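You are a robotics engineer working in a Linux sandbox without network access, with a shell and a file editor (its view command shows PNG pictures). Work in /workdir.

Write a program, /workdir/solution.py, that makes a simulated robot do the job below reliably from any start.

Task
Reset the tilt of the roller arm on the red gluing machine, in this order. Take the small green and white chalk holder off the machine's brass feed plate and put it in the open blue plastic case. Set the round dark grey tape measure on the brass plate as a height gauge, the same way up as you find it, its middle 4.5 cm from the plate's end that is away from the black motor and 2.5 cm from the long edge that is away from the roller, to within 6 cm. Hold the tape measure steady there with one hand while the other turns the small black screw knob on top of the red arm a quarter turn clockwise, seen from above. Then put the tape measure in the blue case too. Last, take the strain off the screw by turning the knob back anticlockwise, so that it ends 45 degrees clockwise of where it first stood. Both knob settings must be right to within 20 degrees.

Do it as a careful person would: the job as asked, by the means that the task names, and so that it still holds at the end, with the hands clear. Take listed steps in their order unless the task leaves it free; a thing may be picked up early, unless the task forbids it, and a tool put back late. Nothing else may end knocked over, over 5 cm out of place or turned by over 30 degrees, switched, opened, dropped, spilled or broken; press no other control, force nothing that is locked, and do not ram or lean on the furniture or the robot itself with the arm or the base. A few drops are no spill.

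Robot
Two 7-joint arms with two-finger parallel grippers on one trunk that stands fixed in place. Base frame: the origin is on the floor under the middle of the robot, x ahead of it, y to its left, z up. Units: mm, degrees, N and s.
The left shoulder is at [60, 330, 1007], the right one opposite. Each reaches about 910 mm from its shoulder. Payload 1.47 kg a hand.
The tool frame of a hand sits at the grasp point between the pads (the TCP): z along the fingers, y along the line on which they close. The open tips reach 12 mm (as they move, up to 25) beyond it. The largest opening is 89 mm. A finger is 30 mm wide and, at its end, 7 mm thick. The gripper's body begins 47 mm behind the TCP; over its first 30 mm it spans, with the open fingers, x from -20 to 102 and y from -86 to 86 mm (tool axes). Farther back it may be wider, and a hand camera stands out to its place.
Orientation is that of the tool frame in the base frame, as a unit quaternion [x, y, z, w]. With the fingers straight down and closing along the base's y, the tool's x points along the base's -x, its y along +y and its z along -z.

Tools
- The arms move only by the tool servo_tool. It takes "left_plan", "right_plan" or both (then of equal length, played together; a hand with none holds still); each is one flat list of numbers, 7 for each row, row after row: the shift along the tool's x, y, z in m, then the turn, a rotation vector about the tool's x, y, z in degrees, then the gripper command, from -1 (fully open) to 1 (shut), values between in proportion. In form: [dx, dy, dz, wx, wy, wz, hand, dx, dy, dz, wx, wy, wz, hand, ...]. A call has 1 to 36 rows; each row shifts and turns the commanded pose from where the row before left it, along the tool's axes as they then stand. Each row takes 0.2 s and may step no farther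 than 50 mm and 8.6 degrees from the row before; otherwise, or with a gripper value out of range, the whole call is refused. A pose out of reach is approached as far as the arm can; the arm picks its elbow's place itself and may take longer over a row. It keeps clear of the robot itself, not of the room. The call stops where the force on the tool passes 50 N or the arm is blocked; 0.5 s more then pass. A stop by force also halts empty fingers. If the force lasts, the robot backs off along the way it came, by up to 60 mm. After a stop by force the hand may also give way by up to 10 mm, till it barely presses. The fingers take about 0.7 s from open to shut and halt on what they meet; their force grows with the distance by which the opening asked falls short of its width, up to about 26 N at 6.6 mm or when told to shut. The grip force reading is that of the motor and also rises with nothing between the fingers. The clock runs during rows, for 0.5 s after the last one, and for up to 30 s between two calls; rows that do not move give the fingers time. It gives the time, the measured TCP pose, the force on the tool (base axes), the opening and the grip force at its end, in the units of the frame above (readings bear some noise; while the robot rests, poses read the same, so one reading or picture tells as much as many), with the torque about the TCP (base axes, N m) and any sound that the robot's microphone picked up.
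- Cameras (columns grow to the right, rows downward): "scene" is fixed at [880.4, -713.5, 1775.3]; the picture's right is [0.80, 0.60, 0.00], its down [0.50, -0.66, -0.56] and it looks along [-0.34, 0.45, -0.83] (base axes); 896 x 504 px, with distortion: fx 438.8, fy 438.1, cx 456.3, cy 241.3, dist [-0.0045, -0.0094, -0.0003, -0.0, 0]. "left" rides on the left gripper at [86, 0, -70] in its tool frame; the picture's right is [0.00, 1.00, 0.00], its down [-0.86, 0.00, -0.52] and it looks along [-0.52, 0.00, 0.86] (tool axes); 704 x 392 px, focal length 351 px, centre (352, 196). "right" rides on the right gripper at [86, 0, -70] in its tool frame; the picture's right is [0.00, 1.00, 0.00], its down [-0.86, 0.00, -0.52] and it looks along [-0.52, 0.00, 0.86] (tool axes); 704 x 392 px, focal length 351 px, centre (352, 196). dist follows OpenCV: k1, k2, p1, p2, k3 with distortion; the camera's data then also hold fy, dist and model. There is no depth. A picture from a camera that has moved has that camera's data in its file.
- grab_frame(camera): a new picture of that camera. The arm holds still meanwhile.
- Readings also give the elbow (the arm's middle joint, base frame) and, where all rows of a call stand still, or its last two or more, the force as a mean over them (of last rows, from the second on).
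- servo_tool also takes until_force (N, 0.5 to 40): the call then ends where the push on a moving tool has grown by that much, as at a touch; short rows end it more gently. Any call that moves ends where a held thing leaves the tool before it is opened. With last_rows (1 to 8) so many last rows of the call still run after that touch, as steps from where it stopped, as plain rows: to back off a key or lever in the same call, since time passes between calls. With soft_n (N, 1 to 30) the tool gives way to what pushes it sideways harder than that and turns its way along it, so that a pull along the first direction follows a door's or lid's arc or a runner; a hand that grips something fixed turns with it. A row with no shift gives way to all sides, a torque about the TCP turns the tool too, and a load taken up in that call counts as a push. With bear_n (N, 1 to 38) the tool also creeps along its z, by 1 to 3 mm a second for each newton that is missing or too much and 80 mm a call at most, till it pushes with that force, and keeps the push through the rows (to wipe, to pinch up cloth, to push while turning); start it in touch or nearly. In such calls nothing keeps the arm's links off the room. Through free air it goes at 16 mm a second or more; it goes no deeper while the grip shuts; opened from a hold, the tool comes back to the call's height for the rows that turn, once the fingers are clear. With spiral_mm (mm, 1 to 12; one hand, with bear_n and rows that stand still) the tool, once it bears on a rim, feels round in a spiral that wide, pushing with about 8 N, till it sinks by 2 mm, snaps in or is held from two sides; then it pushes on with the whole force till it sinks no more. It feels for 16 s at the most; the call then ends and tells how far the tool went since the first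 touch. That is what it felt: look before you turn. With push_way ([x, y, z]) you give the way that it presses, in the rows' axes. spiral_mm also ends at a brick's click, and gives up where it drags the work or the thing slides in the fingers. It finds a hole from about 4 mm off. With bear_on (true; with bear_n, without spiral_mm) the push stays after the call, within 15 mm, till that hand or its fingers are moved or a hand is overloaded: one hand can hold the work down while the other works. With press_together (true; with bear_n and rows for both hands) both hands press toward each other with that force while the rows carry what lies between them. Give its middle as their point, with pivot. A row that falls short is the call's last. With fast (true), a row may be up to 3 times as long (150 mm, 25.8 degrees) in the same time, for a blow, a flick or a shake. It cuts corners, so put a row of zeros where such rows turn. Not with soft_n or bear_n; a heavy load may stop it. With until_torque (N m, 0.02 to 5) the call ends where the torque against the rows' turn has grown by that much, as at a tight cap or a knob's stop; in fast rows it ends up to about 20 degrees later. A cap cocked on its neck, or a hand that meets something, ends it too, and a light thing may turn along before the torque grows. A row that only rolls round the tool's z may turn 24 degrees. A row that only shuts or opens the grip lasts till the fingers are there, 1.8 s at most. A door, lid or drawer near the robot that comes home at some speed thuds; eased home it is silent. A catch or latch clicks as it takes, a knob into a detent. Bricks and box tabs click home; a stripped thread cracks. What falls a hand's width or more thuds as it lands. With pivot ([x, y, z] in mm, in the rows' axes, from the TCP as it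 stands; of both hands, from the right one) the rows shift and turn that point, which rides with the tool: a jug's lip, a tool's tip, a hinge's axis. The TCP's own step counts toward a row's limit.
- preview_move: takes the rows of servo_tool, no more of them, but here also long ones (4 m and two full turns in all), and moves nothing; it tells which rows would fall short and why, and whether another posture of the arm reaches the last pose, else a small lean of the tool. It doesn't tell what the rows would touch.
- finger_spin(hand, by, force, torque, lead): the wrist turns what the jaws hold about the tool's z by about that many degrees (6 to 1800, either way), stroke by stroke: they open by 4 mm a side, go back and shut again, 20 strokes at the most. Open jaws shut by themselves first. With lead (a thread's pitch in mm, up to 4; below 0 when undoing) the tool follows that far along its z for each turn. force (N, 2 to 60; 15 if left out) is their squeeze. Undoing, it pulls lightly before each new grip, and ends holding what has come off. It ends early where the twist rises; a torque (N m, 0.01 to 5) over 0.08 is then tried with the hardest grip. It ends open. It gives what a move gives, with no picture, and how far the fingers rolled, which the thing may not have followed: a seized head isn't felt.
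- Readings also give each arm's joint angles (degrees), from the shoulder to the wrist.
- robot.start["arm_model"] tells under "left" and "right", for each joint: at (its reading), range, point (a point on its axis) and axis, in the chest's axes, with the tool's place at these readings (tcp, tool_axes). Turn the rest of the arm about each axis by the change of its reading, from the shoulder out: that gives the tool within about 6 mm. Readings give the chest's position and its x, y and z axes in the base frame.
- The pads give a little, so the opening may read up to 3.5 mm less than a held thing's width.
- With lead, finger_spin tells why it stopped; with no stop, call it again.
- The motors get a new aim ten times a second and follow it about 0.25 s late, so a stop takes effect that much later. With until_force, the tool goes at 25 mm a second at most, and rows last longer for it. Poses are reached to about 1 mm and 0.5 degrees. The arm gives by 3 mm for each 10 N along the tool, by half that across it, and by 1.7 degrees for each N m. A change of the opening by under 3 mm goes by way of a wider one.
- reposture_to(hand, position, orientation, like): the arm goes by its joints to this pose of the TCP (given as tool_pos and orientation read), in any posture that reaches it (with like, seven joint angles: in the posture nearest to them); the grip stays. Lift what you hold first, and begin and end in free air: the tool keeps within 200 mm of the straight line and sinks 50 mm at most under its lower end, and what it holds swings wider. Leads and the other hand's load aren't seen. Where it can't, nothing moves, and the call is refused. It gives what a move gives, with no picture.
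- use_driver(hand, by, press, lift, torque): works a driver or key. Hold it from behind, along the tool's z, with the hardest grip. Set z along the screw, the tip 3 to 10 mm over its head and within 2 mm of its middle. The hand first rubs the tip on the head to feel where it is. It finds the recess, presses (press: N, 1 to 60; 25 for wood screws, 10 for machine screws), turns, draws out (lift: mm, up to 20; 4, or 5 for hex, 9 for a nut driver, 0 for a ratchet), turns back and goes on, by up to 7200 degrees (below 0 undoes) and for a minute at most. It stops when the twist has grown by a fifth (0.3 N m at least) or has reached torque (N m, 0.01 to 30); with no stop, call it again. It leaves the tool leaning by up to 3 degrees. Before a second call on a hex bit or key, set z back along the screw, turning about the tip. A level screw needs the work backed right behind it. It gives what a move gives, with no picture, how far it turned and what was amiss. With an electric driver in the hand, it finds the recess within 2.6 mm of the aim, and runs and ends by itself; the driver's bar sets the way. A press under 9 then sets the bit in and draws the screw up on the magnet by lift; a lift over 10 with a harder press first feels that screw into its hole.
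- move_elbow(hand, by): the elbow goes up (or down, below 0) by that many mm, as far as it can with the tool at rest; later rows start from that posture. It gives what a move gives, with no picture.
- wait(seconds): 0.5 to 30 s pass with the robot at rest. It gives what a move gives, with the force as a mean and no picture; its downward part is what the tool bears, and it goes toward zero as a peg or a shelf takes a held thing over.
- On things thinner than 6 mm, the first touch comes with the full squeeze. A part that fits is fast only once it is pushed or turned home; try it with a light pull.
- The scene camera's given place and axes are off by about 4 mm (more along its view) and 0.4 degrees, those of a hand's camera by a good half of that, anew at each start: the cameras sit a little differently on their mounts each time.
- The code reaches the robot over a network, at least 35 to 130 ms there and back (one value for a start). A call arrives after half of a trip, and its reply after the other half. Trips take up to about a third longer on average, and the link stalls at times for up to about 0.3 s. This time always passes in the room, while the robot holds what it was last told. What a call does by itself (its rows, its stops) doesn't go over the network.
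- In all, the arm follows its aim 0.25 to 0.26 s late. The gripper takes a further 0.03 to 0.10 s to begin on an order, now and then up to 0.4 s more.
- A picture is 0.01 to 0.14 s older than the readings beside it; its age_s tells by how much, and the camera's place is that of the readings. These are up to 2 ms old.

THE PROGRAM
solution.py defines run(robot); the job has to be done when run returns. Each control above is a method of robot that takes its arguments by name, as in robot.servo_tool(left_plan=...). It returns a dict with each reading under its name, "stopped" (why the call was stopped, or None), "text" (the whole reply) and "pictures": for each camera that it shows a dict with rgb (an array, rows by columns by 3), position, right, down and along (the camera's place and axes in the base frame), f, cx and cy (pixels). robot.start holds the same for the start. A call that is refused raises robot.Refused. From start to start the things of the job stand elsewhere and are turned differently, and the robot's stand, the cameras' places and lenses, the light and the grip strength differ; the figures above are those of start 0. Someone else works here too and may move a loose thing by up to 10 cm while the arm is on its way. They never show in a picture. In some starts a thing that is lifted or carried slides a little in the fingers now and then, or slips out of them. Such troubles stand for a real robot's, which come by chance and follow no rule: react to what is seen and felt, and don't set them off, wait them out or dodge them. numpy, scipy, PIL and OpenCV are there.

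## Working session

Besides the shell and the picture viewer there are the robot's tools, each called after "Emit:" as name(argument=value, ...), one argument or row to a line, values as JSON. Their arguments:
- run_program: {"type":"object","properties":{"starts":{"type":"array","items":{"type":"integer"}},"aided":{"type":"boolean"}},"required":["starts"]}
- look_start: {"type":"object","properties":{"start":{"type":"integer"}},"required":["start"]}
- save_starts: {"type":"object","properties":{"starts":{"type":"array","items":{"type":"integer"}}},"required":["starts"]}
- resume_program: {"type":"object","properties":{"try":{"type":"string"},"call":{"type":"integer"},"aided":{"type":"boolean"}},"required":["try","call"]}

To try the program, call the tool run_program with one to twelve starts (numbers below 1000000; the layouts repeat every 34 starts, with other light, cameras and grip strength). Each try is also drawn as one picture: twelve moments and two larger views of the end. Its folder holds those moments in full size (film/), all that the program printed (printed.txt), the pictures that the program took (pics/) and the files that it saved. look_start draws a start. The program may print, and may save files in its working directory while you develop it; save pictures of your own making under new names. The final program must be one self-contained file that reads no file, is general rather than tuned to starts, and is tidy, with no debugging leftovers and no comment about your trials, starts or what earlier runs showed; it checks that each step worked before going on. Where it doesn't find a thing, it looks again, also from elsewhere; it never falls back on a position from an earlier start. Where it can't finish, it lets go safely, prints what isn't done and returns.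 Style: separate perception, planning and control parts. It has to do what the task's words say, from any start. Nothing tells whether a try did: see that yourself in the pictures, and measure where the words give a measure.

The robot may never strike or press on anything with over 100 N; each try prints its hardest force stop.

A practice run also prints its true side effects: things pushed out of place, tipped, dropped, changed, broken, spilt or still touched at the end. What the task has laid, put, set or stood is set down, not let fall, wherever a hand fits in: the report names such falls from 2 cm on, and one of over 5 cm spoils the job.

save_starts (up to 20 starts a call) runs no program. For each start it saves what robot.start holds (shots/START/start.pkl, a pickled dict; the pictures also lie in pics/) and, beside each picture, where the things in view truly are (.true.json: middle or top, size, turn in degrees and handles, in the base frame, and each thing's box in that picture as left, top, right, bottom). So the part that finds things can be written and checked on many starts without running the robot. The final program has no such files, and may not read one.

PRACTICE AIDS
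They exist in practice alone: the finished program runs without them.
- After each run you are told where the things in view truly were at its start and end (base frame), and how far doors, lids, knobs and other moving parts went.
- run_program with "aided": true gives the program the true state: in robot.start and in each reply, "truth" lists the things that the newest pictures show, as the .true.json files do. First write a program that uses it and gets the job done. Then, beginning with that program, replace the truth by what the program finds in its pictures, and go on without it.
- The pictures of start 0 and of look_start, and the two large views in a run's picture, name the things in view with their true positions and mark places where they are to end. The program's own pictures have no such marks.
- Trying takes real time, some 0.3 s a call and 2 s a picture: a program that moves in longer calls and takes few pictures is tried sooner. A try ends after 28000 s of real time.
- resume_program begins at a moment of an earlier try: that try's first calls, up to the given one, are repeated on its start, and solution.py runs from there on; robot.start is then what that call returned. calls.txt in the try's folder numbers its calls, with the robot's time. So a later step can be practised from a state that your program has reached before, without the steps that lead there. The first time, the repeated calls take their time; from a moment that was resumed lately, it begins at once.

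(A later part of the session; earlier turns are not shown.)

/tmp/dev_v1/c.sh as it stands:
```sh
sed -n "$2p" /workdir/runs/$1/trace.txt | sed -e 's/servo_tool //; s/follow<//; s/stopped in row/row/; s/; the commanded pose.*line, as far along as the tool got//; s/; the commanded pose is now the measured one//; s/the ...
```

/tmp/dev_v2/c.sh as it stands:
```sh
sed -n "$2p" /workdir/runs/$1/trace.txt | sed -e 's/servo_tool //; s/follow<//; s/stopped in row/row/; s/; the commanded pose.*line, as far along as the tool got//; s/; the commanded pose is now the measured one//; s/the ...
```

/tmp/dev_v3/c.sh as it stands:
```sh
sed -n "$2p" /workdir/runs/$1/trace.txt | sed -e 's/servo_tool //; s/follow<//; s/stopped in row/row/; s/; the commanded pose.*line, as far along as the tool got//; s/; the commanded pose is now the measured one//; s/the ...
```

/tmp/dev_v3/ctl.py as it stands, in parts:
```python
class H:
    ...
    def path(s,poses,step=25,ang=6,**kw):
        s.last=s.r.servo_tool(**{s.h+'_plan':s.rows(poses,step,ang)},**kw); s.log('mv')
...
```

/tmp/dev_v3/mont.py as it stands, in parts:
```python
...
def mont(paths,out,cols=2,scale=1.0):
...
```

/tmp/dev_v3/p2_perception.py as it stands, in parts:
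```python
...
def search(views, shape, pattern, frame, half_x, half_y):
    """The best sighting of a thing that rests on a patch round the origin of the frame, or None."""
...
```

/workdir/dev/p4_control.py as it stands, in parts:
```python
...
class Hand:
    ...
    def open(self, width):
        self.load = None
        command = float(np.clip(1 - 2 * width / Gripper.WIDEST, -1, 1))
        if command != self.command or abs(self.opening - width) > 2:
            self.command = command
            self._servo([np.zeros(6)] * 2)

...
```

Emit:
run_program(
  starts=[47,48,49,50,51,52,53,55,56,57,58,60],
  aided=true,
)

```text
start 47: the program ran to its end; ended at 413 s after 215 calls; force stops 0; side effects: none; picture: runs/025_start47/film.png
truly, at the start (base frame, mm): chalk holder middle [764.0, -375.0, 887.0], turned 126.0 degrees; blue case top [573.0, 111.0, 724.0], turned 22.0 degrees; tape measure middle [449.0, -198.0, 753.0], turned 48.0 degrees; brass feed plate top [779.0, -416.0, 881.0], turned -135.0 degrees; roller gap knob middle [883.0, -554.0, 963.0], turned to -0.0 degrees (shut -180.0, open 540.0)
truly, at the end (base frame, mm): chalk holder middle [556.0, 126.0, 729.0], turned -139.0 degrees; blue case top [573.0, 111.0, 724.0], turned 22.0 degrees; tape measure middle [578.0, 86.0, 757.0], turned 41.0 degrees; brass feed plate top [779.0, -416.0, 881.0], turned -135.0 degrees; roller gap knob middle [883.0, -554.0, 963.0], turned to 45.4 degrees (shut -180.0, open 540.0)
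truly, parts that move: roller gap knob turns from -180 (shut) to 540 (open) degrees: -0 at the start, -0 to 89.9 on the way, 45.4 at the end; pressure roller turns from 0 (shut) to 360 (open) degrees: 0 at the start, 0 to 0 on the way, 0 at the end; gap screw slides from -3 (shut) to 7 (open) mm: -0 at the start, -0 to 1 on the way, 0.5 at the end; glue roller turns from 0 (shut) to 360 (open) degrees: 0 at the start, 0 to 0 on the way, 0 at the end; glue valve turns from 65 (shut) to 0 (open) degrees: 65 at the start, 65 to 65 on the way, 65 at the end; pressure arm turns from 0 (shut) to 14 (open) degrees: -0 at the start, -0 to 0.5 on the way, 0.3 at the end
The job is done.

start 48: the program ran to its end; ended at 537 s after 241 calls; force stops 0; side effects: tape measure was dropped, not set down; tape measure was let fall 18 cm into its place; picture: runs/025_start48/film.png
truly, at the start (base frame, mm): chalk holder middle [775.0, -401.0, 887.0], turned 105.0 degrees; blue case top [699.0, 70.0, 724.0], turned -162.0 degrees; tape measure middle [419.0, -34.0, 753.0], turned 170.0 degrees; brass feed plate top [779.0, -416.0, 881.0], turned -135.0 degrees; roller gap knob middle [883.0, -554.0, 963.0], turned to -0.0 degrees (shut -180.0, open 540.0)
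truly, at the end (base frame, mm): chalk holder middle [699.0, 45.0, 730.0], turned -152.0 degrees; blue case top [699.0, 70.0, 724.0], turned -162.0 degrees; tape measure middle [696.0, -266.0, 761.0], turned 132.0 degrees; brass feed plate top [779.0, -416.0, 881.0], turned -135.0 degrees; roller gap knob middle [883.0, -554.0, 963.0], turned to 89.5 degrees (shut -180.0, open 540.0)
truly, parts that move: roller gap knob turns from -180 (shut) to 540 (open) degrees: -0 at the start, -0.2 to 89.5 on the way, 89.5 at the end; pressure roller turns from 0 (shut) to 360 (open) degrees: 0 at the start, 0 to 0 on the way, -0 at the end; gap screw slides from -3 (shut) to 7 (open) mm: -0 at the start, -0 to 1 on the way, 1 at the end; glue roller turns from 0 (shut) to 360 (open) degrees: 0 at the start, 0 to 0 on the way, 0 at the end; glue valve turns from 65 (shut) to 0 (open) degrees: 65 at the start, 65 to 65 on the way, 65 at the end; pressure arm turns from 0 (shut) to 14 (open) degrees: -0 at the start, -0 to 0.5 on the way, 0.5 at the end
INJECT drop Chalk row 22 call 30
Trouble: the chalk holder slipped out of the fingers
INJECT case belief shifted, call 80
INJECT drop Tape row 4 call 182
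Trouble: the tape measure slipped out of the fingers
Trouble: no grasp of the tape measure leads to its place
Trouble: no grasp of the tape measure leads to its place
Trouble: no grasp of the tape measure leads to its place
Trouble: no grasp of the tape measure leads to its place
Trouble: no grasp of the tape measure leads to its place
Trouble: no grasp of the tape measure leads to its place
Trouble: no grasp of the tape measure leads to its place
Not done: put the tape measure in the case; turn the knob back to 45 degrees; see that both things still lie in the case

start 49: the program ran to its end; ended at 744 s after 366 calls; force stops 0; side effects: none; picture: runs/025_start49/film.png
truly, at the start (base frame, mm): chalk holder middle [750.0, -394.0, 887.0], turned -142.0 degrees; blue case top [506.0, -35.0, 724.0], turned -128.0 degrees; tape measure middle [325.0, -126.0, 753.0], turned -55.0 degrees; brass feed plate top [779.0, -416.0, 881.0], turned -135.0 degrees; roller gap knob middle [883.0, -554.0, 963.0], turned to -0.0 degrees (shut -180.0, open 540.0)
truly, at the end (base frame, mm): chalk holder middle [516.0, -55.0, 730.0], turned -148.0 degrees; blue case top [506.0, -35.0, 724.0], turned -128.0 degrees; tape measure middle [486.0, -23.0, 757.0], turned -148.0 degrees; brass feed plate top [779.0, -416.0, 881.0], turned -135.0 degrees; roller gap knob middle [883.0, -554.0, 963.0], turned to 43.8 degrees (shut -180.0, open 540.0)
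truly, parts that move: roller gap knob turns from -180 (shut) to 540 (open) degrees: -0 at the start, -0 to 89.3 on the way, 43.8 at the end; pressure roller turns from 0 (shut) to 360 (open) degrees: 0 at the start, 0 to 0 on the way, -0 at the end; gap screw slides from -3 (shut) to 7 (open) mm: -0 at the start, -0 to 1 on the way, 0.5 at the end; glue roller turns from 0 (shut) to 360 (open) degrees: 0 at the start, 0 to 0 on the way, 0 at the end; glue valve turns from 65 (shut) to 0 (open) degrees: 65 at the start, 65 to 65 on the way, 65 at the end; pressure arm turns from 0 (shut) to 14 (open) degrees: -0 at the start, -0 to 0.5 on the way, 0.2 at the end
Trouble: the chalk holder does not show where it was seen
INJECT drop Chalk row 4 call 39
Trouble: the chalk holder slipped out of the fingers
Trouble: there is no room for the fingers at the chalk holder
Trouble: the fingers met something on the way to the chalk holder
Trouble: the fingers met something on the way to the chalk holder
INJECT case belief shifted, call 95
INJECT drop Chalk row 5 call 96
Trouble: the chalk holder slipped out of the fingers
Trouble: the chalk holder does not show where it was seen
INJECT drop Tape row 11 call 181
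Trouble: the tape measure slipped out of the fingers
The job is done.

start 50: the program ran to its end; ended at 573 s after 280 calls; force stops 0; side effects: none; picture: runs/025_start50/film.png
truly, at the start (base frame, mm): chalk holder middle [837.0, -326.0, 884.0], turned -45.0 degrees; blue case top [548.0, -40.0, 724.0], turned -112.0 degrees; tape measure middle [338.0, -151.0, 753.0], turned -6.0 degrees; brass feed plate top [779.0, -416.0, 881.0], turned -135.0 degrees; roller gap knob middle [883.0, -554.0, 963.0], turned to -0.0 degrees (shut -180.0, open 540.0)
truly, at the end (base frame, mm): chalk holder middle [525.0, -20.0, 729.0], turned 95.0 degrees; blue case top [548.0, -40.0, 724.0], turned -112.0 degrees; tape measure middle [573.0, -55.0, 757.0], turned -123.0 degrees; brass feed plate top [779.0, -416.0, 881.0], turned -135.0 degrees; roller gap knob middle [883.0, -554.0, 963.0], turned to 45.8 degrees (shut -180.0, open 540.0)
truly, parts that move: roller gap knob turns from -180 (shut) to 540 (open) degrees: -0 at the start, -0 to 88.6 on the way, 45.8 at the end; pressure roller turns from 0 (shut) to 360 (open) degrees: 0 at the start, 0 to 0 on the way, -0 at the end; gap screw slides from -3 (shut) to 7 (open) mm: -0 at the start, -0 to 1 on the way, 0.5 at the end; glue roller turns from 0 (shut) to 360 (open) degrees: 0 at the start, 0 to 0 on the way, 0 at the end; glue valve turns from 65 (shut) to 0 (open) degrees: 65 at the start, 65 to 65 on the way, 65 at the end; pressure arm turns from 0 (shut) to 14 (open) degrees: -0 at the start, -0 to 0.5 on the way, 0.3 at the end
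INJECT drop Tape row 4 call 61
Trouble: the tape measure slipped out of the fingers
INJECT drop Tape row 13 call 87
Trouble: the tape measure slipped out of the fingers
INJECT case belief shifted, call 108
The job is done.

start 51: the program ran to its end; ended at 783 s after 326 calls; force stops 0; side effects: tape measure was dropped, not set down; tape measure was let fall 5 cm into its place; picture: runs/025_start51/film.png
truly, at the start (base frame, mm): chalk holder middle [819.0, -459.0, 887.0], turned 112.0 degrees; blue case top [516.0, -65.0, 724.0], turned -113.0 degrees; tape measure middle [371.0, -124.0, 753.0], turned 136.0 degrees; brass feed plate top [779.0, -416.0, 881.0], turned -135.0 degrees; roller gap knob middle [883.0, -554.0, 963.0], turned to -0.0 degrees (shut -180.0, open 540.0)
truly, at the end (base frame, mm): chalk holder middle [496.0, -46.0, 729.0], turned -152.0 degrees; blue case top [516.0, -65.0, 724.0], turned -113.0 degrees; tape measure middle [748.0, -387.0, 915.0], turned 136.0 degrees; brass feed plate top [779.0, -416.0, 881.0], turned -135.0 degrees; roller gap knob middle [883.0, -554.0, 963.0], turned to 88.5 degrees (shut -180.0, open 540.0)
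truly, parts that move: roller gap knob turns from -180 (shut) to 540 (open) degrees: -0 at the start, -0.1 to 88.5 on the way, 88.5 at the end; pressure roller turns from 0 (shut) to 360 (open) degrees: 0 at the start, 0 to 0 on the way, 0 at the end; gap screw slides from -3 (shut) to 7 (open) mm: -0 at the start, -0 to 1 on the way, 1 at the end; glue roller turns from 0 (shut) to 360 (open) degrees: 0 at the start, 0 to 0 on the way, 0 at the end; glue valve turns from 65 (shut) to 0 (open) degrees: 65 at the start, 65 to 65 on the way, 65 at the end; pressure arm turns from 0 (shut) to 14 (open) degrees: -0 at the start, -0 to 0.5 on the way, 0.5 at the end
INJECT case belief shifted, call 40
INJECT drop Chalk row 5 call 41
Trouble: the chalk holder slipped out of the fingers
INJECT drop Chalk row 16 call 104
Trouble: the chalk holder slipped out of the fingers
Trouble: the tape measure slipped out of the fingers
Trouble: no grasp of the tape measure leads to its place
Trouble: no grasp of the tape measure leads to its place
Trouble: no grasp of the tape measure leads to its place
Trouble: no grasp of the tape measure leads to its place
Trouble: no grasp of the tape measure leads to its place
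Trouble: no grasp of the tape measure leads to its place
Trouble: no grasp of the tape measure leads to its place
Not done: put the tape measure in the case; turn the knob back to 45 degrees; see that both things still lie in the case

start 52: the program ran to its end; ended at 712 s after 372 calls; force stops 0; side effects: none; picture: runs/025_start52/film.png
truly, at the start (base frame, mm): chalk holder middle [728.0, -440.0, 887.0], turned -56.0 degrees; blue case top [651.0, 88.0, 724.0], turned -100.0 degrees; tape measure middle [420.0, -103.0, 753.0], turned 77.0 degrees; brass feed plate top [743.0, -452.0, 881.0], turned -135.0 degrees; roller gap knob middle [847.0, -590.0, 963.0], turned to -0.0 degrees (shut -180.0, open 540.0)
truly, at the end (base frame, mm): chalk holder middle [634.0, 108.0, 730.0], turned 29.0 degrees; blue case top [651.0, 88.0, 724.0], turned -100.0 degrees; tape measure middle [662.0, 80.0, 757.0], turned 30.0 degrees; brass feed plate top [743.0, -452.0, 881.0], turned -135.0 degrees; roller gap knob middle [847.0, -589.0, 963.0], turned to 44.7 degrees (shut -180.0, open 540.0)
truly, parts that move: roller gap knob turns from -180 (shut) to 540 (open) degrees: -0 at the start, -0 to 90.4 on the way, 44.7 at the end; pressure roller turns from 0 (shut) to 360 (open) degrees: 0 at the start, 0 to 0 on the way, 0 at the end; gap screw slides from -3 (shut) to 7 (open) mm: -0 at the start, -0 to 1 on the way, 0.5 at the end; glue roller turns from 0 (shut) to 360 (open) degrees: 0 at the start, 0 to 0 on the way, 0 at the end; glue valve turns from 65 (shut) to 0 (open) degrees: 65 at the start, 65 to 65 on the way, 65 at the end; pressure arm turns from 0 (shut) to 14 (open) degrees: -0 at the start, -0 to 0.5 on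 the way, 0.3 at the end
Trouble: the chalk holder does not show where it was seen
INJECT drop Chalk row 0 call 42
Trouble: the chalk holder slipped out of the fingers
INJECT case belief shifted, call 78
INJECT drop Chalk row 14 call 79
Trouble: the chalk holder slipped out of the fingers
Trouble: the blue case does not show where it was seen
INJECT drop Tape row 10 call 155
Trouble: the tape measure slipped out of the fingers
INJECT drop Tape row 2 call 183
Trouble: the right arm was stopped: injected
Trouble: the tape measure slipped out of the fingers
The job is done.

start 53: the program ran to its end; ended at 372 s after 121 calls; force stops 0; side effects: chalk holder was dropped, not set down; chalk holder was let fall 6 cm into its place; picture: runs/025_start53/film.png
truly, at the start (base frame, mm): chalk holder middle [785.0, -493.0, 887.0], turned -54.0 degrees; blue case top [626.0, 127.0, 724.0], turned 63.0 degrees; tape measure middle [632.0, -85.0, 753.0], turned -11.0 degrees; brass feed plate top [743.0, -452.0, 881.0], turned -135.0 degrees; roller gap knob middle [847.0, -590.0, 963.0], turned to -0.0 degrees (shut -180.0, open 540.0)
truly, at the end (base frame, mm): chalk holder middle [767.0, -435.0, 887.0], turned -48.0 degrees; blue case top [626.0, 127.0, 724.0], turned 63.0 degrees; tape measure middle [632.0, -85.0, 753.0], turned -11.0 degrees; brass feed plate top [743.0, -452.0, 881.0], turned -135.0 degrees; roller gap knob middle [847.0, -590.0, 963.0], turned to -0.0 degrees (shut -180.0, open 540.0)
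truly, parts that move: roller gap knob turns from -180 (shut) to 540 (open) degrees: -0 at the start, -0 to -0 on the way, -0 at the end; pressure roller turns from 0 (shut) to 360 (open) degrees: 0 at the start, 0 to 0 on the way, 0 at the end; gap screw slides from -3 (shut) to 7 (open) mm: -0 at the start, -0 to -0 on the way, -0 at the end; glue roller turns from 0 (shut) to 360 (open) degrees: 0 at the start, 0 to 0 on the way, 0 at the end; glue valve turns from 65 (shut) to 0 (open) degrees: 65 at the start, 65 to 65 on the way, 65 at the end; pressure arm turns from 0 (shut) to 14 (open) degrees: -0 at the start, -0 to -0 on the way, -0 at the end
INJECT case belief shifted, call 40
INJECT drop Chalk row 1 call 41
Trouble: the chalk holder slipped out of the fingers
Trouble: there is no room for the fingers at the chalk holder
Trouble: there is no room for the fingers at the chalk holder
Trouble: there is no room for the fingers at the chalk holder
Trouble: there is no room for the fingers at the chalk holder
Trouble: there is no room for the fingers at the chalk holder
Trouble: there is no room for the fingers at the chalk holder
Trouble: there is no room for the fingers at the chalk holder
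Not done: put the chalk holder in the case; set the tape measure on the plate; hold the tape measure and turn the knob a quarter turn clockwise; let go of the tape measure; put the tape measure in the case; turn the knob back to 45 degrees; see that both things still lie in the case

start 55: the program ran to its end; ended at 691 s after 346 calls; force stops 0; side effects: tape measure was dropped, not set down; tape measure was let fall 6 cm into its place; picture: runs/025_start55/film.png
truly, at the start (base frame, mm): chalk holder middle [814.0, -438.0, 887.0], turned 160.0 degrees; blue case top [586.0, -85.0, 724.0], turned 11.0 degrees; tape measure middle [501.0, 12.0, 753.0], turned -138.0 degrees; brass feed plate top [779.0, -416.0, 881.0], turned -135.0 degrees; roller gap knob middle [883.0, -554.0, 963.0], turned to -0.0 degrees (shut -180.0, open 540.0)
truly, at the end (base frame, mm): chalk holder middle [569.0, -59.0, 729.0], turned -156.0 degrees; blue case top [585.0, -84.0, 724.0], turned 11.0 degrees; tape measure middle [586.0, -111.0, 757.0], turned -159.0 degrees; brass feed plate top [779.0, -416.0, 881.0], turned -135.0 degrees; roller gap knob middle [883.0, -554.0, 963.0], turned to 45.2 degrees (shut -180.0, open 540.0)
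truly, parts that move: roller gap knob turns from -180 (shut) to 540 (open) degrees: -0 at the start, -0 to 88.9 on the way, 45.2 at the end; pressure roller turns from 0 (shut) to 360 (open) degrees: 0 at the start, 0 to 0 on the way, -0 at the end; gap screw slides from -3 (shut) to 7 (open) mm: -0 at the start, -0 to 1 on the way, 0.5 at the end; glue roller turns from 0 (shut) to 360 (open) degrees: 0 at the start, 0 to 0 on the way, 0 at the end; glue valve turns from 65 (shut) to 0 (open) degrees: 65 at the start, 65 to 65 on the way, 65 at the end; pressure arm turns from 0 (shut) to 14 (open) degrees: -0 at the start, -0 to 0.5 on the way, 0.3 at the end; handle of the glue can turns from 0 (shut) to 90 (open) degrees: -0 at the start, -0 to -0 on the way, -0 at the end
INJECT case belief shifted, call 72
INJECT drop Tape row 10 call 74
Trouble: the tape measure slipped out of the fingers
INJECT drop Tape row 3 call 99
Trouble: the tape measure slipped out of the fingers
Trouble: the tape measure does not show where it was seen
Trouble: the tape measure slipped out of the fingers
The job is done.

start 56: the program ran to its end; ended at 539 s after 277 calls; force stops 0; side effects: none; picture: runs/025_start56/film.png
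truly, at the start (base frame, mm): chalk holder middle [823.0, -432.0, 887.0], turned -51.0 degrees; blue case top [663.0, 141.0, 724.0], turned -105.0 degrees; tape measure middle [435.0, -107.0, 753.0], turned -50.0 degrees; brass feed plate top [779.0, -416.0, 881.0], turned -135.0 degrees; roller gap knob middle [883.0, -554.0, 963.0], turned to -0.0 degrees (shut -180.0, open 540.0)
truly, at the end (base frame, mm): chalk holder middle [678.0, 130.0, 730.0], turned 75.0 degrees; blue case top [663.0, 141.0, 724.0], turned -105.0 degrees; tape measure middle [641.0, 147.0, 757.0], turned 75.0 degrees; brass feed plate top [779.0, -416.0, 881.0], turned -135.0 degrees; roller gap knob middle [883.0, -554.0, 963.0], turned to 41.8 degrees (shut -180.0, open 540.0)
truly, parts that move: roller gap knob turns from -180 (shut) to 540 (open) degrees: -0 at the start, -0 to 87.4 on the way, 41.8 at the end; pressure roller turns from 0 (shut) to 360 (open) degrees: 0 at the start, 0 to 0 on the way, 0 at the end; gap screw slides from -3 (shut) to 7 (open) mm: -0 at the start, -0 to 1 on the way, 0.5 at the end; glue roller turns from 0 (shut) to 360 (open) degrees: 0 at the start, 0 to 0 on the way, 0 at the end; glue valve turns from 65 (shut) to 0 (open) degrees: 65 at the start, 65 to 65 on the way, 65 at the end; pressure arm turns from 0 (shut) to 14 (open) degrees: -0 at the start, -0 to 0.5 on the way, 0.2 at the end; gluer switch turns from -45 (shut) to 45 (open) degrees: -45 at the start, -45 to -45 on the way, -45 at the end
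INJECT case belief shifted, call 42
INJECT drop Chalk row 7 call 43
Trouble: the chalk holder slipped out of the fingers
Trouble: the blue case does not show where it was seen
INJECT drop Tape row 18 call 206
Trouble: the tape measure slipped out of the fingers
The job is done.

start 57: the program ran to its end; ended at 1569 s after 423 calls; force stops 0; side effects: tape measure on the floor; picture: runs/025_start57/film.png
truly, at the start (base frame, mm): chalk holder middle [783.0, -380.0, 884.0], turned -45.0 degrees; blue case top [554.0, -10.0, 724.0], turned -76.0 degrees; tape measure middle [320.0, -179.0, 753.0], turned -146.0 degrees; brass feed plate top [743.0, -452.0, 881.0], turned -135.0 degrees; roller gap knob middle [847.0, -590.0, 963.0], turned to -0.0 degrees (shut -180.0, open 540.0)
truly, at the end (base frame, mm): chalk holder middle [576.0, -23.0, 729.0], turned -127.0 degrees; blue case top [554.0, -10.0, 724.0], turned -76.0 degrees; tape measure middle [187.0, -207.0, 34.0], turned 13.0 degrees; brass feed plate top [743.0, -452.0, 881.0], turned -135.0 degrees; roller gap knob middle [847.0, -590.0, 963.0], turned to -0.0 degrees (shut -180.0, open 540.0)
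truly, parts that move: roller gap knob turns from -180 (shut) to 540 (open) degrees: -0 at the start, -0 to -0 on the way, -0 at the end; pressure roller turns from 0 (shut) to 360 (open) degrees: 0 at the start, 0 to 0 on the way, 0 at the end; gap screw slides from -3 (shut) to 7 (open) mm: -0 at the start, -0 to -0 on the way, -0 at the end; glue roller turns from 0 (shut) to 360 (open) degrees: 0 at the start, 0 to 0 on the way, 0 at the end; glue valve turns from 65 (shut) to 0 (open) degrees: 65 at the start, 65 to 65 on the way, 65 at the end; pressure arm turns from 0 (shut) to 14 (open) degrees: -0 at the start, -0 to -0 on the way, -0 at the end
INJECT drop Chalk row 4 call 42
Trouble: the chalk holder slipped out of the fingers
INJECT drop Chalk row 2 call 67
Trouble: the chalk holder slipped out of the fingers
Trouble: the chalk holder does not show where it was seen
INJECT drop Tape row 15 call 142
Trouble: the tape measure slipped out of the fingers
Trouble: the tape measure was not found
Trouble: the tape measure was not found
Trouble: the tape measure slipped out of the fingers
INJECT drop Tape row 6 call 280
Trouble: the right arm was stopped: injected
Trouble: the tape measure was not found
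Trouble: the tape measure was not found
Trouble: the tape measure was not found
Not done: set the tape measure on the plate; hold the tape measure and turn the knob a quarter turn clockwise; let go of the tape measure; put the tape measure in the case; turn the knob back to 45 degrees; see that both things still lie in the case

start 58: the program ran to its end; ended at 364 s after 137 calls; force stops 0; side effects: tape measure was dropped, not set down; tape measure was let fall 15 cm into its place; picture: runs/025_start58/film.png
truly, at the start (base frame, mm): chalk holder middle [746.0, -379.0, 887.0], turned -116.0 degrees; blue case top [683.0, 57.0, 724.0], turned 66.0 degrees; tape measure middle [451.0, -41.0, 753.0], turned -39.0 degrees; brass feed plate top [779.0, -416.0, 881.0], turned -135.0 degrees; roller gap knob middle [883.0, -554.0, 963.0], turned to -0.0 degrees (shut -180.0, open 540.0)
truly, at the end (base frame, mm): chalk holder middle [698.0, 37.0, 729.0], turned -153.0 degrees; blue case top [683.0, 57.0, 724.0], turned 66.0 degrees; tape measure middle [707.0, -279.0, 762.0], turned -52.0 degrees; brass feed plate top [779.0, -416.0, 881.0], turned -135.0 degrees; roller gap knob middle [883.0, -554.0, 963.0], turned to -0.0 degrees (shut -180.0, open 540.0)
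truly, parts that move: roller gap knob turns from -180 (shut) to 540 (open) degrees: -0 at the start, -0 to -0 on the way, -0 at the end; pressure roller turns from 0 (shut) to 360 (open) degrees: 0 at the start, 0 to 0 on the way, 0 at the end; gap screw slides from -3 (shut) to 7 (open) mm: -0 at the start, -0 to -0 on the way, -0 at the end; glue roller turns from 0 (shut) to 360 (open) degrees: 0 at the start, 0 to 0 on the way, 0 at the end; glue valve turns from 65 (shut) to 0 (open) degrees: 65 at the start, 65 to 65 on the way, 65 at the end; pressure arm turns from 0 (shut) to 14 (open) degrees: -0 at the start, -0 to -0 on the way, -0 at the end
INJECT case belief shifted, call 27
Trouble: the blue case does not show where it was seen
INJECT drop Tape row 6 call 63
Trouble: the tape measure slipped out of the fingers
INJECT drop Tape row 13 call 93
Trouble: the tape measure slipped out of the fingers
Trouble: no grasp of the tape measure leads to its place
Trouble: no grasp of the tape measure leads to its place
Trouble: no grasp of the tape measure leads to its place
Trouble: no grasp of the tape measure leads to its place
Trouble: no grasp of the tape measure leads to its place
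Trouble: no grasp of the tape measure leads to its place
Not done: set the tape measure on the plate; hold the tape measure and turn the knob a quarter turn clockwise; let go of the tape measure; put the tape measure in the case; turn the knob back to 45 degrees; see that both things still lie in the case

start 60: the program ran to its end; ended at 757 s after 354 calls; force stops 0; side effects: none; picture: runs/025_start60/film.png
truly, at the start (base frame, mm): chalk holder middle [778.0, -432.0, 887.0], turned 107.0 degrees; blue case top [738.0, 101.0, 724.0], turned 104.0 degrees; tape measure middle [442.0, -63.0, 753.0], turned -148.0 degrees; brass feed plate top [779.0, -416.0, 881.0], turned -135.0 degrees; roller gap knob middle [883.0, -554.0, 963.0], turned to -0.0 degrees (shut -180.0, open 540.0)
truly, at the end (base frame, mm): chalk holder middle [752.0, 127.0, 730.0], turned -19.0 degrees; blue case top [738.0, 101.0, 724.0], turned 104.0 degrees; tape measure middle [731.0, 73.0, 757.0], turned -166.0 degrees; roller gap knob middle [883.0, -554.0, 963.0], turned to 44.1 degrees (shut -180.0, open 540.0)
truly, parts that move: roller gap knob turns from -180 (shut) to 540 (open) degrees: -0 at the start, -0 to 89.5 on the way, 44.1 at the end; pressure roller turns from 0 (shut) to 360 (open) degrees: 0 at the start, 0 to 0 on the way, -0 at the end; gap screw slides from -3 (shut) to 7 (open) mm: -0 at the start, -0 to 1 on the way, 0.5 at the end; glue roller turns from 0 (shut) to 360 (open) degrees: 0 at the start, 0 to 0 on the way, 0 at the end; glue valve turns from 65 (shut) to 0 (open) degrees: 65 at the start, 65 to 65 on the way, 65 at the end; pressure arm turns from 0 (shut) to 14 (open) degrees: -0 at the start, -0 to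 0.5 on the way, 0.2 at the end
INJECT case belief shifted, call 30
INJECT drop Chalk row 7 call 31
Trouble: the chalk holder slipped out of the fingers
INJECT drop Chalk row 12 call 52
Trouble: the chalk holder slipped out of the fingers
Trouble: the blue case does not show where it was seen
INJECT drop Tape row 3 call 103
Trouble: the tape measure slipped out of the fingers
Trouble: the tape measure slipped out of the fingers
INJECT drop Tape row 1 call 147
Trouble: the tape measure slipped out of the fingers
Trouble: the tape measure slipped out of the fingers
The job is done.
```

```bash
cd /workdir; python dev/s.py 025_start51 130 330 | cut -c1-200 | grep -v '^[0-9]* cf ' | head -50
```

```text
130 find Chalk e1/-1; find_fallen Chalk e1/-1
139 shut<grip<fetch_chalk t344.5 [568, -174, 746] o12.1   
147 feel<set_down<stow t357.2 [499, -44, 752] o12.1   STOP stopped in row 7 (right hand): TOUCH
155 find Chalk e1/0; cf Case e1/-180 s0.98
158 find Tape e1/0
161 travel<grip<fetch_tape t377.7 [369, -124, 833] o60.0  [-33, -19, 74, 149, 14, 36, 72] 
167 shut<grip<fetch_tape t386.7 [369, -122, 768] o31.9   
172 feel<set_down<set_gauge t400.8 [736, -393, 929] o31.9   STOP stopped in row 9 (right hand): TOUCH
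178 find Tape e1/1
181 find Tape e1/1
190 shut<grip<fetch_tape t429.7 [737, -394, 938] o32.2   
193 feel<set_down<offer_gauge t434.9 [712, -368, 938] o32.2   STOP stopped in row 9 (right hand): TOUCH
199 find Tape e1/0
201 knob -0.0 | 208 shut<hold_gauge<gauged_turn t464.2 [675, -330, 912] o32.1   
221 knob 30.1 | 236 knob 59.9 | 250 knob 88.5 | 258 find Case e1/-180; find Chalk e1/1
260 find Tape e1/0
269 shut<grip<fetch_tape t564.5 [711, -368, 938] o32.0   
272 lift<stow t568.8 [711, -368, 1018] o0.0   STOP stopped in row 1 (right hand): the held thing left the tool; the commanded pose is no
276 find Case e0/-180; find Chalk e1/1
278 find Tape e1/0
280 find Tape e1/0; find_fallen Tape e1/0
282 find Case e1/-180; find Chalk e1/-1
284 find Tape e1/0
286 find Tape e1/0; find_fallen Tape e1/0
288 find Case e1/-180; find Chalk e1/0
290 find Tape e1/1
292 find Tape e1/1; find_fallen Tape e1/1
294 find Case e1/-180; find Chalk e1/1
296 find Tape e1/0
298 find Tape e1/0; find_fallen Tape e1/0
301 find Case e0/-180; find Chalk e0/1
303 find Tape e1/0
306 find Tape e1/0; find_fallen Tape e1/0
309 find Case e1/-180; find Chalk e1/1
311 find Tape e2/1
314 find Tape e2/1; find_fallen Tape e2/1
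317 find Case e1/-180; find Chalk e1/-1
320 find Tape e1/0
323 find Tape e1/0; find_fallen Tape e1/0
```

```bash
cd /workdir && sh dev/c.sh 025_start51 266,280 230; cat runs/025_start51/printed.txt | head; cat dev/tr.py; ls runs/025_start51
```

```text
266 feel<grip<fetch_tape<stow R n=14 d=[-9.2 -0.3 51.3] g=-0.03 uf=4 | t=560.8 p=[710.5, -368.2, 949.5] F=[0.9, 0.3, -0.3] o=45.4
267 feel<grip<fetch_tape<stow R n=7 d=[-2. -0.5 12. ] g=-0.03 uf=4 | t=562.8 p=[710.2, -367.6, 937.1] F=[-0.7, -0.4, -0.4] o=45.4
268 look<last_look<grip<fetch_tape<stow [chalk [496, -46, 729] y-152 t0] [blue [516, -65, 724] y-113] [tape [712, -370, 915] y133 t0] [rolle 88.5]
269 shut<grip<fetch_tape<stow R n=3 d=[0. 0. 0.] g=1.00 | t=564.5 p=[710.7, -367.5, 937.5] F=[-0.8, -0.5, -1] o=32
270 lift<stow R n=9 d=[ 13.4 -0.1 -78.9] g=1.00 | t=567 p=[710.9, -367.5, 1017.8] F=[-0.2, 0.5, 0.4] o=0
271 has_load<lift<stow wait | t=568.1 p=[710.9, -367.6, 1017.6] F=[-0.1, -0.6, 0.4] o=0 Lo=88.5 LF=[-0.8, -0.2, 0.4]
272 lift<stow R n=1 d=[ 3.3 -0.1 -19.7] g=1.00 | t=568.8 p=[710.8, -367.5, 1017.9] F=[-0.4, 0.1, -0.2] o=0 STOP row 1 the held thing left the tool
273 lift<stow R n=1 d=[ 6.6 -0.1 -39.4] g=1.00 | t=570.3 p=[710.1, -367.9, 1057.6] F=[-0.7, -0.1, 0.3] o=0
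274 travel<LOC R n=12 d=[-279.2 -167.7 105.1] g=1.00 | t=574.1 p=[486.5, -116.9, 926.7] F=[0.2, 0, 0.3] o=0 J=[18, -8, 7, 140, 24, 27, -24]
275 open<LOC<stow R n=2 d=[0. 0. 0.] g=-1.00 | t=575.6 p=[486.6, -116.9, 926.8] F=[0.3, -0.5, 0.2] o=88.9
276 look<LOC<stow [chalk [496, -46, 729] y-152 t0] [blue [516, -65, 724] y-113] [tape [748, -387, 915] y136 t1] [rolle 88.5]
277 travel<LOC R n=11 d=[ 147.1 272.6 -126.9] g=-1.00 | t=581 p=[640.2, -385, 1070.7] F=[0.5, -0.3, 1.1] o=88.9 J=[0, -1, -7, 112, 14, 40, -11]
278 look<LOC<is_stowed [chalk [496, -46, 729] y-152 t0] [blue [516, -65, 724] y-113] [tape [748, -387, 915] y136 t1] [rolle 88.5]
279 travel<LOC R n=5 d=[ 59.8 -66.6 0.9] g=-1.00 | t=585.6 p=[701.2, -322.1, 1092.6] F=[0.1, -0.1, 0.8] o=88.9 J=[10, 28, -5, 62, -14, 81, 9]
280 look<LOC<is_stowed [chalk [496, -46, 729] y-152 t0] [blue [516, -65, 724] y-113] [tape [748, -387, 915] y136 t1] [rolle 88.5]
INJECT case belief shifted, call 40
INJECT drop Chalk row 5 call 41
Trouble: the chalk holder slipped out of the fingers
INJECT drop Chalk row 16 call 104
Trouble: the chalk holder slipped out of the fingers
Trouble: the tape measure slipped out of the fingers
Trouble: no grasp of the tape measure leads to its place
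Trouble: no grasp of the tape measure leads to its place
Trouble: no grasp of the tape measure leads to its place
Trouble: no grasp of the tape measure leads to its place
from data import *
import re
def load(R):
    """pictures of a traced aided run: list of (caller, view, truth dict), scene"""
    lines=open(f'/workdir/runs/{R}/trace.txt').read().splitlines()
    fs=sorted(glob.glob(f'/workdir/runs/{R}/pics/*_right.png'))[1:]
    out=[];o=89;k=0
    for l in lines:
        m=re.search(r' R n=.* o=([\d.]+)',l)
        if m: o=float(m.group(1))
        if 'grab_frame' in l:
            T={n.strip():(np.array(eval(p)),float(y),t) for n,p,y,t in re.findall(r'\[(\w+) +(\[[^\]]*\]) y([-\d.]+) t(\w+)\]',l)}
            out.append((l.split()[1],handview(fs[k],o),T,int(l.split()[0]),fs[k])); k+=1
    cf=f'/tmp/cal_{R}.pkl'
    S=[v for c,v,*_ in out if 'survey' in c]
    if not os.path.exists(cf):
        mount=calibrate_mount(S[-7:]); [v.remount(mount) for v in S]
        pickle.dump((mount,max((fit_machine(S[-4:],upright(p,-45)) for p in ((779,-416,881),(743,-452,881))),key=lambda s:s.score).pose),open(cf,'wb'))
    mount,m=pickle.load(open(cf,'rb'))
    for o in out: o[1].remount(mount)
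    return out,Scene(m)
calls.txt
film
film.png
notes.txt
pics
printed.txt
solution.py
trace.txt
```

```bash
cd /workdir && python dev/s.py 025_start55 60 350 | cut -c1-170 | grep -v '^[0-9]* cf ' | grep -v knob; grep -o '^[0-9]* .*\[tape [^]]*\] y[-0-9.]* t[0-9]*' runs/025_start55/trace.txt | sed 's/ .*\[tape/ /' | awk '{k=$2$3$4; if(k!=p)printf "%s | ", $0; p=k}'
```

```text
60 find Tape e2/0
71 shut<grip<fetch_tape t149.8 [502, 13, 770] o32.2   
81 find Tape e19/51 t0/90
83 find Tape e19/51 t0/90; find_fallen Tape e2/-1 t92/90
86 find Tape NONE true[576.0, -200.0, 736.0] y-178.0 t90
88 find Tape NONE true[576.0, -200.0, 736.0] y-178.0 t90; find Tape NONE true[576.0, -200.0, 736.0] y-178.0 t90; find_fallen Tape e4/-1 t94/90
96 shut<grip<fetch_tape t214.2 [576, -195, 747] o73.2   
107 find Tape NONE true[582.0, -140.0, 763.0] y-152.0 t90
110 find Tape NONE true[582.0, -140.0, 763.0] y-152.0 t90; find Tape NONE true[582.0, -140.0, 763.0] y-152.0 t90; find_fallen Tape e2/-1 t90/90
113 find Tape NONE true[582.0, -140.0, 763.0] y-152.0 t90
116 find Tape NONE true[582.0, -140.0, 763.0] y-152.0 t90; find Tape NONE true[582.0, -140.0, 763.0] y-152.0 t90; find_fallen Tape e2/1 t93/90
129 find Tape NONE true[582.0, -140.0, 763.0] y-152.0 t90
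131 travel<look_from<look_closely t299.8 [515, -105, 932] o88.5  [-54, -11, 84, 132, -22, 31, 26] 
132 find Tape NONE true[582.0, -140.0, 763.0] y-152.0 t90; find Tape NONE true[582.0, -140.0, 763.0] y-152.0 t90; find_fallen Tape e1/0 t93/90
133 travel<grip<fetch_tape t327.3 [582, -137, 840] o88.5  [-129, -41, 131, 94, 49, 76, 49] 
139 shut<grip<fetch_tape t335.1 [581, -138, 774] o73.2   
141 travel<carry<put_aside t341.5 [734, 55, 813] o73.2  [-103, -90, 106, 69, 29, 30, 66] 
143 feel<set_down<put_aside t346.7 [736, 55, 755] o73.2   STOP stopped in row 8 (right hand): TOUCH
151 find Tape e2/1
162 shut<grip<fetch_tape t378.0 [737, 51, 770] o32.0   
165 travel<carry<set_gauge t382.4 [737, 49, 849] o0.0   STOP stopped in row 1 (right hand): the held thing left the tool; the commanded pose is no
172 find Tape e2/0
174 find Tape e2/0; find_fallen Tape e2/0
182 shut<grip<fetch_tape t418.9 [738, 53, 769] o32.0   
187 feel<set_down<set_gauge t434.0 [736, -392, 930] o32.0   STOP stopped in row 10 (right hand): TOUCH
194 find Tape e1/0
196 find Tape e1/0
206 shut<grip<fetch_tape t462.3 [737, -392, 939] o31.9   
209 feel<set_down<offer_gauge t467.3 [712, -367, 939] o31.9   STOP stopped in row 9 (right hand): TOUCH
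215 find Tape e1/0
276 find Case NONE true[585.0, -84.0, 724.0] y11.0 tNone; find Case e1/0
279 find Case e1/0; find Chalk e2/0
282 find Tape e1/0
292 shut<grip<fetch_tape t608.6 [712, -365, 938] o32.0   
300 feel<set_down<stow t623.0 [584, -112, 780] o32.0   STOP stopped in row 8 (right hand): TOUCH
307 find Tape e2/0; cf Case e1/0 s0.99
343 find Tape e2/0; cf Case e1/0 s0.99

4   [501.0, 12.0, 753.0] y-138.0 t1 | 81   [576.0, -200.0, 736.0] y-178.0 t90 | 107   [582.0, -140.0, 763.0] y-152.0 t90 | 151   [738.0, 54.0, 753.0] y-108.0 t1 | 172   [739.0, 54.0, 753.0] y-108.0 t1 | 194   [737.0, -393.0, 915.0] y133.0 t1 | 215   [712.0, -366.0, 915.0] y133.0 t0 | 237   [712.0, -367.0, 915.0] y132.0 t0 | 295   [591.0, -110.0, 849.0] y-159.0 t1 | 298   [587.0, -112.0, 803.0] y-159.0 t1 | 307   [586.0, -111.0, 757.0] y-159.0 t1 | 
```

```bash
cd /workdir && cat > dev/slips.py <<'E'
import glob,re,os,numpy as np
for d in sorted(glob.glob('/workdir/runs/0*')):
    if not os.path.exists(d+'/trace.txt') or int(os.path.basename(d)[:3])<17: continue
    L=open(d+'/trace.txt').read().splitlines()
    held=None
    for i,l in enumerate(L):
        w=l.split(); m=re.search(r't=([\d.]+) p=(\[[^\]]*\]) F=(\[[^\]]*\]) o=([\d.]+)',l)
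        if not m or ' L n=' in l: continue
        t,p,o=float(m.group(1)),np.array(eval(m.group(2))),float(m.group(4))
        if w[1].startswith('shut<grip') and o>5: held=(t,p,o,w[1].split('<')[2]); continue
        if w[1].startswith('open'): held=None
        if held and o<3:
            if 'servo1' in l or any('g=1.00' in x and 'n=2 d=[0. 0. 0.]' in x for x in L[i:i+2]): held=None; continue
            nxt=next((re.search(r'\[%s (\[[^\]]*\]) y[-\d.]+ t(\d+)'%('chalk' if 'chalk' in held[3] else 'tape'),x) for x in L[i:] if re.search(r'\[%s \['%('chalk' if 'chalk' in held[3] else 'tape'),x)),None)
            print(os.path.basename(d),w[0],held[3][6:],'<'.join(w[1].replace('follow<','').split('<')[:3]),'from',held[1].round().astype(int).tolist(),'landed',nxt and nxt.group(1),nxt and nxt.group(2))
            held=None
E
python dev/slips.py
```

```text
017_start0 64 tape lift<set_gauge from [411, -162, 768] landed None None
018_start31 28 chalk travel<carry<stow from [749, -451, 903] landed [564.0, -148.0, 725.0] 0
018_start31 209 tape travel<carry<stow from [674, -400, 938] landed None None
020_start22 172 tape travel<carry<stow from [712, -368, 938] landed None None
021_start1 32 chalk travel<carry<stow from [799, -456, 914] landed [663.0, -32.0, 725.0] 0
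021_start10 187 tape lift<stow from [427, -198, 771] landed None None
022_start11 61 tape travel<carry<set_gauge from [564, -139, 770] landed None None
022_start17 54 tape lift<set_gauge from [370, -122, 767] landed None None
023_start26 60 tape travel<carry<put_aside from [441, -62, 769] landed None None
023_start33 75 tape travel<carry<set_gauge from [330, -80, 768] landed None None
024_start38 154 tape lift<stow from [711, -368, 936] landed None None
024_start45 169 tape travel<carry<stow from [712, -367, 938] landed None None
025_start51 270 tape lift<stow from [711, -368, 938] landed None None
025_start52 187 tape travel<carry<put_aside from [509, -245, 769] landed None None
025_start55 164 tape travel<carry<set_gauge from [737, 51, 770] landed None None
025_start57 259 tape lift<fetch_tape<set_gauge from [552, -224, 767] landed None None
025_start60 128 tape lift<set_gauge from [482, -106, 768] landed None None
025_start60 166 tape lift<fetch_tape<set_gauge from [458, -162, 748] landed None None
```

```bash
cd /workdir && python dev/s.py 025_start57 130 330 | cut -c1-150 | grep -v knob | sed 's/find Tape NONE true[^;]*; //g' | head -90; cat dev/mont.py
```

```text
130 find Tape e1/0
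133 cf Tape e1/-1 s0.67
138 cf Tape e2/-1 s0.70
139 shut<grip<fetch_tape t288.9 [320, -179, 769] o32.1   
149 find Tape NONE true[554.0, -226.0, 754.0] y-63.0 t103
151 find_fallen Tape NONE true[554.0, -2
154 find Tape NONE true[554.0, -226.0, 7
161 find_fallen Tape NONE true[554.0, -226.0, 754.0] y-63.0 t103
169 find_fallen Tape NONE true[554.0, -226.0, 754.0] y-63.0 t103
179 find_fallen Tape NONE true[554.0, -226.0, 754.0] y-63.0 t103
182 find Tape NONE true[554.0, -226.0, 754.0] y-63.0 t103
184 find_fallen Tape NONE true[554.0, -2
186 find Tape NONE true[554.0, -226.0, 7
193 find_fallen Tape NONE true[554.0, -226.0, 754.0] y-63.0 t103
201 find_fallen Tape NONE true[554.0, -226.0, 754.0] y-63.0 t103
210 find_fallen Tape NONE true[554.0, -226.0, 754.0] y-63.0 t103
213 find Tape NONE true[554.0, -226.0, 754.0] y-63.0 t103
216 find_fallen Tape NONE true[554.0, -2
218 find Tape NONE true[554.0, -226.0, 7
226 find_fallen Tape NONE true[554.0, -226.0, 754.0] y-63.0 t103
232 find_fallen Tape NONE true[554.0, -226.0, 754.0] y-63.0 t103
242 find_fallen Tape e5/4 t140/103
245 find Tape NONE true[554.0, -226.0, 754.0] y-63.0 t103
248 find_fallen Tape e1/2 t156/103
251 cf Tape e2/2 t156/103 s0.73
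257 cf Tape e4/5 t156/103 s0.57
258 shut<grip<fetch_tape t837.3 [552, -224, 767] o32.2   
261 lift<fetch_tape<set_gauge t841.7 [553, -224, 849] o0.3   STOP stopped in row 1 (right hand): the held thing left the tool; the commanded pose is n
265 find Tape NONE true[551.0, -238.0, 755.0] y-57.0 t116
268 find_fallen Tape e4/-2 t137/116
272 cf Tape e4/-1 t137/116 s0.72
276 cf Tape e4/-2 t137/116 s0.59
277 shut<grip<fetch_tape t891.1 [548, -233, 771] o31.9   
285 feel<set_down<put_aside t907.3 [366, -216, 806] o36.5   STOP stopped in row 8 (right hand): TOUCH
288 set_down<put_aside t911.7 [366, -215, 881] o41.7   ## heard: thud, thud
292 find Tape NONE true[187.0, -207.0, 34.0] y13.0 t103
294 find_fallen Tape NONE true[187.0, -207.0
297 find Tape NONE true[187.0, -207.0, 34.0]
307 find_fallen Tape NONE true[187.0, -207.0, 34.0] y13.0 t103
314 find_fallen Tape NONE true[187.0, -207.0, 34.0] y13.0 t103
324 find_fallen Tape e1224/-54 t162/103
327 find Tape NONE true[187.0, -207.0, 34.0] y13.0 t103
330 find_fallen Tape NONE true[187.0, -207.0

import sys,cv2,numpy as np
def mont(paths,out,cols=2,scale=1.0):
    ims=[]
    for p in paths:
        im=cv2.imread(p) if isinstance(p,str) else p
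        if isinstance(p,str):
            im=cv2.resize(im,(int(704*scale),int(392*scale)),interpolation=cv2.INTER_CUBIC if scale>=1 else cv2.INTER_AREA)
            cv2.putText(im,'/'.join(p.split('/')[-3::2])[:-4],(4,14),0,.45,(0,255,255),1)
        ims.append(im)
    while len(ims)%cols: ims.append(np.zeros_like(ims[0]))
    cv2.imwrite(out,np.vstack([np.hstack(ims[i:i+cols]) for i in range(0,len(ims),cols)]))
if __name__=='__main__':
    mont(sys.argv[4:],sys.argv[1],int(sys.argv[2]),float(sys.argv[3]))
```

```bash
cd /workdir && sh dev/c.sh 025_start57 277,289 200; cd dev; cat > pk.py <<'E'
# python pk.py RUN call... : montage of the pictures of these calls
import sys,glob
from mont import mont
def picof(R,n):
    L=[l for l in open(f'/workdir/runs/{R}/trace.txt') if 'grab_frame' in l]
    fs=sorted(glob.glob(f'/workdir/runs/{R}/pics/*_right.png'))[1:]
    return fs[[int(l.split()[0]) for l in L].index(n)]
if __name__=='__main__':
    mont([picof(*(lambda a:(a[0],int(a[1])))(x.split(':'))) for x in sys.argv[1:]],'/tmp/m.png',2,1.0)
E
grep grab_frame ../runs/025_start48/trace.txt | awk '{print $1}' | tail -22 | tr '\n' ' '; echo; grep grab_frame ../runs/025_start58/trace.txt | awk '{print $1}' | tail -16 | tr '\n' ' '; grep grab_frame ../runs/025_start48/trace.txt | tail -1 | cut -c60-;  grep grab_frame ../runs/025_start58/trace.txt | tail -1 | cut -c60-
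```

```text
277 shut<grip<fetch_tape<set_gauge R n=3 d=[0. 0. 0.] g=1.00 | t=891.1 p=[547.6, -232.8, 771.3] F=[0.2, 0.8, -0.9] o=31.9
278 lift<fetch_tape<set_gauge R n=10 d=[ 61.4 -1.3 -62.1] g=1.00 | t=895.3 p=[535.9, -213.2, 854.8] F=[0.1, 0.3, -2.5] o=31.9
279 travel<carry<put_aside<fetch_tape<set_gauge move_elbow | t=896.8 p=[535.9, -213.1, 854.6] F=[-0.5, 0.4, -2.5] o=31.9 J=[21, 22, 17, 122, -72, 74, 143]
280 travel<carry<put_aside<fetch_tape R n=11 d=[-123.5 62.9 6. ] g=1.00 | t=899.7 p=[418.6, -213.1, 804.2] F=[-1.4, -0.3, -2.2] o=36.5 J=[-1, 14, 28, 130, -26, 60, 50]
281 travel<carry<put_aside<fetch_tape R n=2 d=[0. 0. 0.] g=1.00 | t=900.8 p=[418.4, -212.6, 804.1] F=[0.9, -0.7, -3.2] o=36.5 J=[-1, 14, 28, 130, -26, 60, 49]
282 has_load<travel<carry<put_aside wait | t=901.9 p=[418.4, -212.8, 804.3] F=[0.7, -0.3, -2.3] o=36.5 J=[-1, 14, 28, 130, -26, 60, 49] Lo=88.6 LF=[0.2, 0.4, -0.2]
283 travel<carry<put_aside move_elbow | t=903.4 p=[418.4, -212.7, 804.3] F=[0.2, 0.2, -2.6] o=36.5 J=[-1, 14, 28, 130, -26, 60, 49]
284 travel<carry<put_aside R n=5 d=[-58.3 -1.9 -3.9] g=1.00 | t=905.1 p=[364.9, -215.7, 827.5] F=[0.4, -0.6, -3] o=36.5 J=[-14, 12, 35, 130, -6, 71, 5]
285 feel<set_down<put_aside R n=12 d=[23.1 -0.6 37.9] g=1.00 uf=3 | t=907.3 p=[366.1, -216.3, 805.6] F=[-1, -0.3, -1.8] o=36.5 STOP row 8 TOUCH
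286 has_load<feel<set_down<put_aside wait | t=908.4 p=[366.3, -216.3, 805.8] F=[0.3, -0.2, -1.8] o=36.5 Lo=88.6 LF=[0, 0.2, 0.8]
287 open<set_down<put_aside R n=2 d=[0. 0. 0.] g=0.06 | t=909.7 p=[366.4, -216.3, 805.8] F=[0.1, -0.6, 0.1] o=41.7
288 set_down<put_aside R n=7 d=[-37.5 -0.1 -64.9] g=0.06 | t=911.7 p=[365.7, -215.4, 880.8] F=[-0.6, -0.2, -0.6] o=41.7 ## heard: thud, thud
289 travel<LOC<set_gauge move_elbow | t=912.7 p=[365.8, -215.3, 880.9] F=[0.1, -0.2, -0.1] o=41.7 J=[-14, 5, 35, 126, -2, 80, 2]
179 189 192 194 196 199 202 204 207 209 211 214 217 219 222 224 226 229 232 234 237 239 
85 89 101 104 107 110 112 115 117 120 122 125 127 130 132 135   [chalk [699.0, 45.0, 730.0] y-152.0 t90] [blue  [699.0, 70.0, 724.0] y-162.0 tNone] [tape  [696.0, -266.0, 761.0] y132.0 t63] [rolle 89.5]
  [chalk [698.0, 37.0, 729.0] y-153.0 t0] [blue  [683.0, 57.0, 724.0] y66.0 tNone] [tape  [707.0, -279.0, 762.0] y-52.0 t61] [rolle -0.0]
```

```bash
cd /workdir/dev && python pk.py 025_start57:149 025_start57:151 025_start48:237 025_start48:239 025_start58:132 025_start58:135
```

```text
(no output)
```

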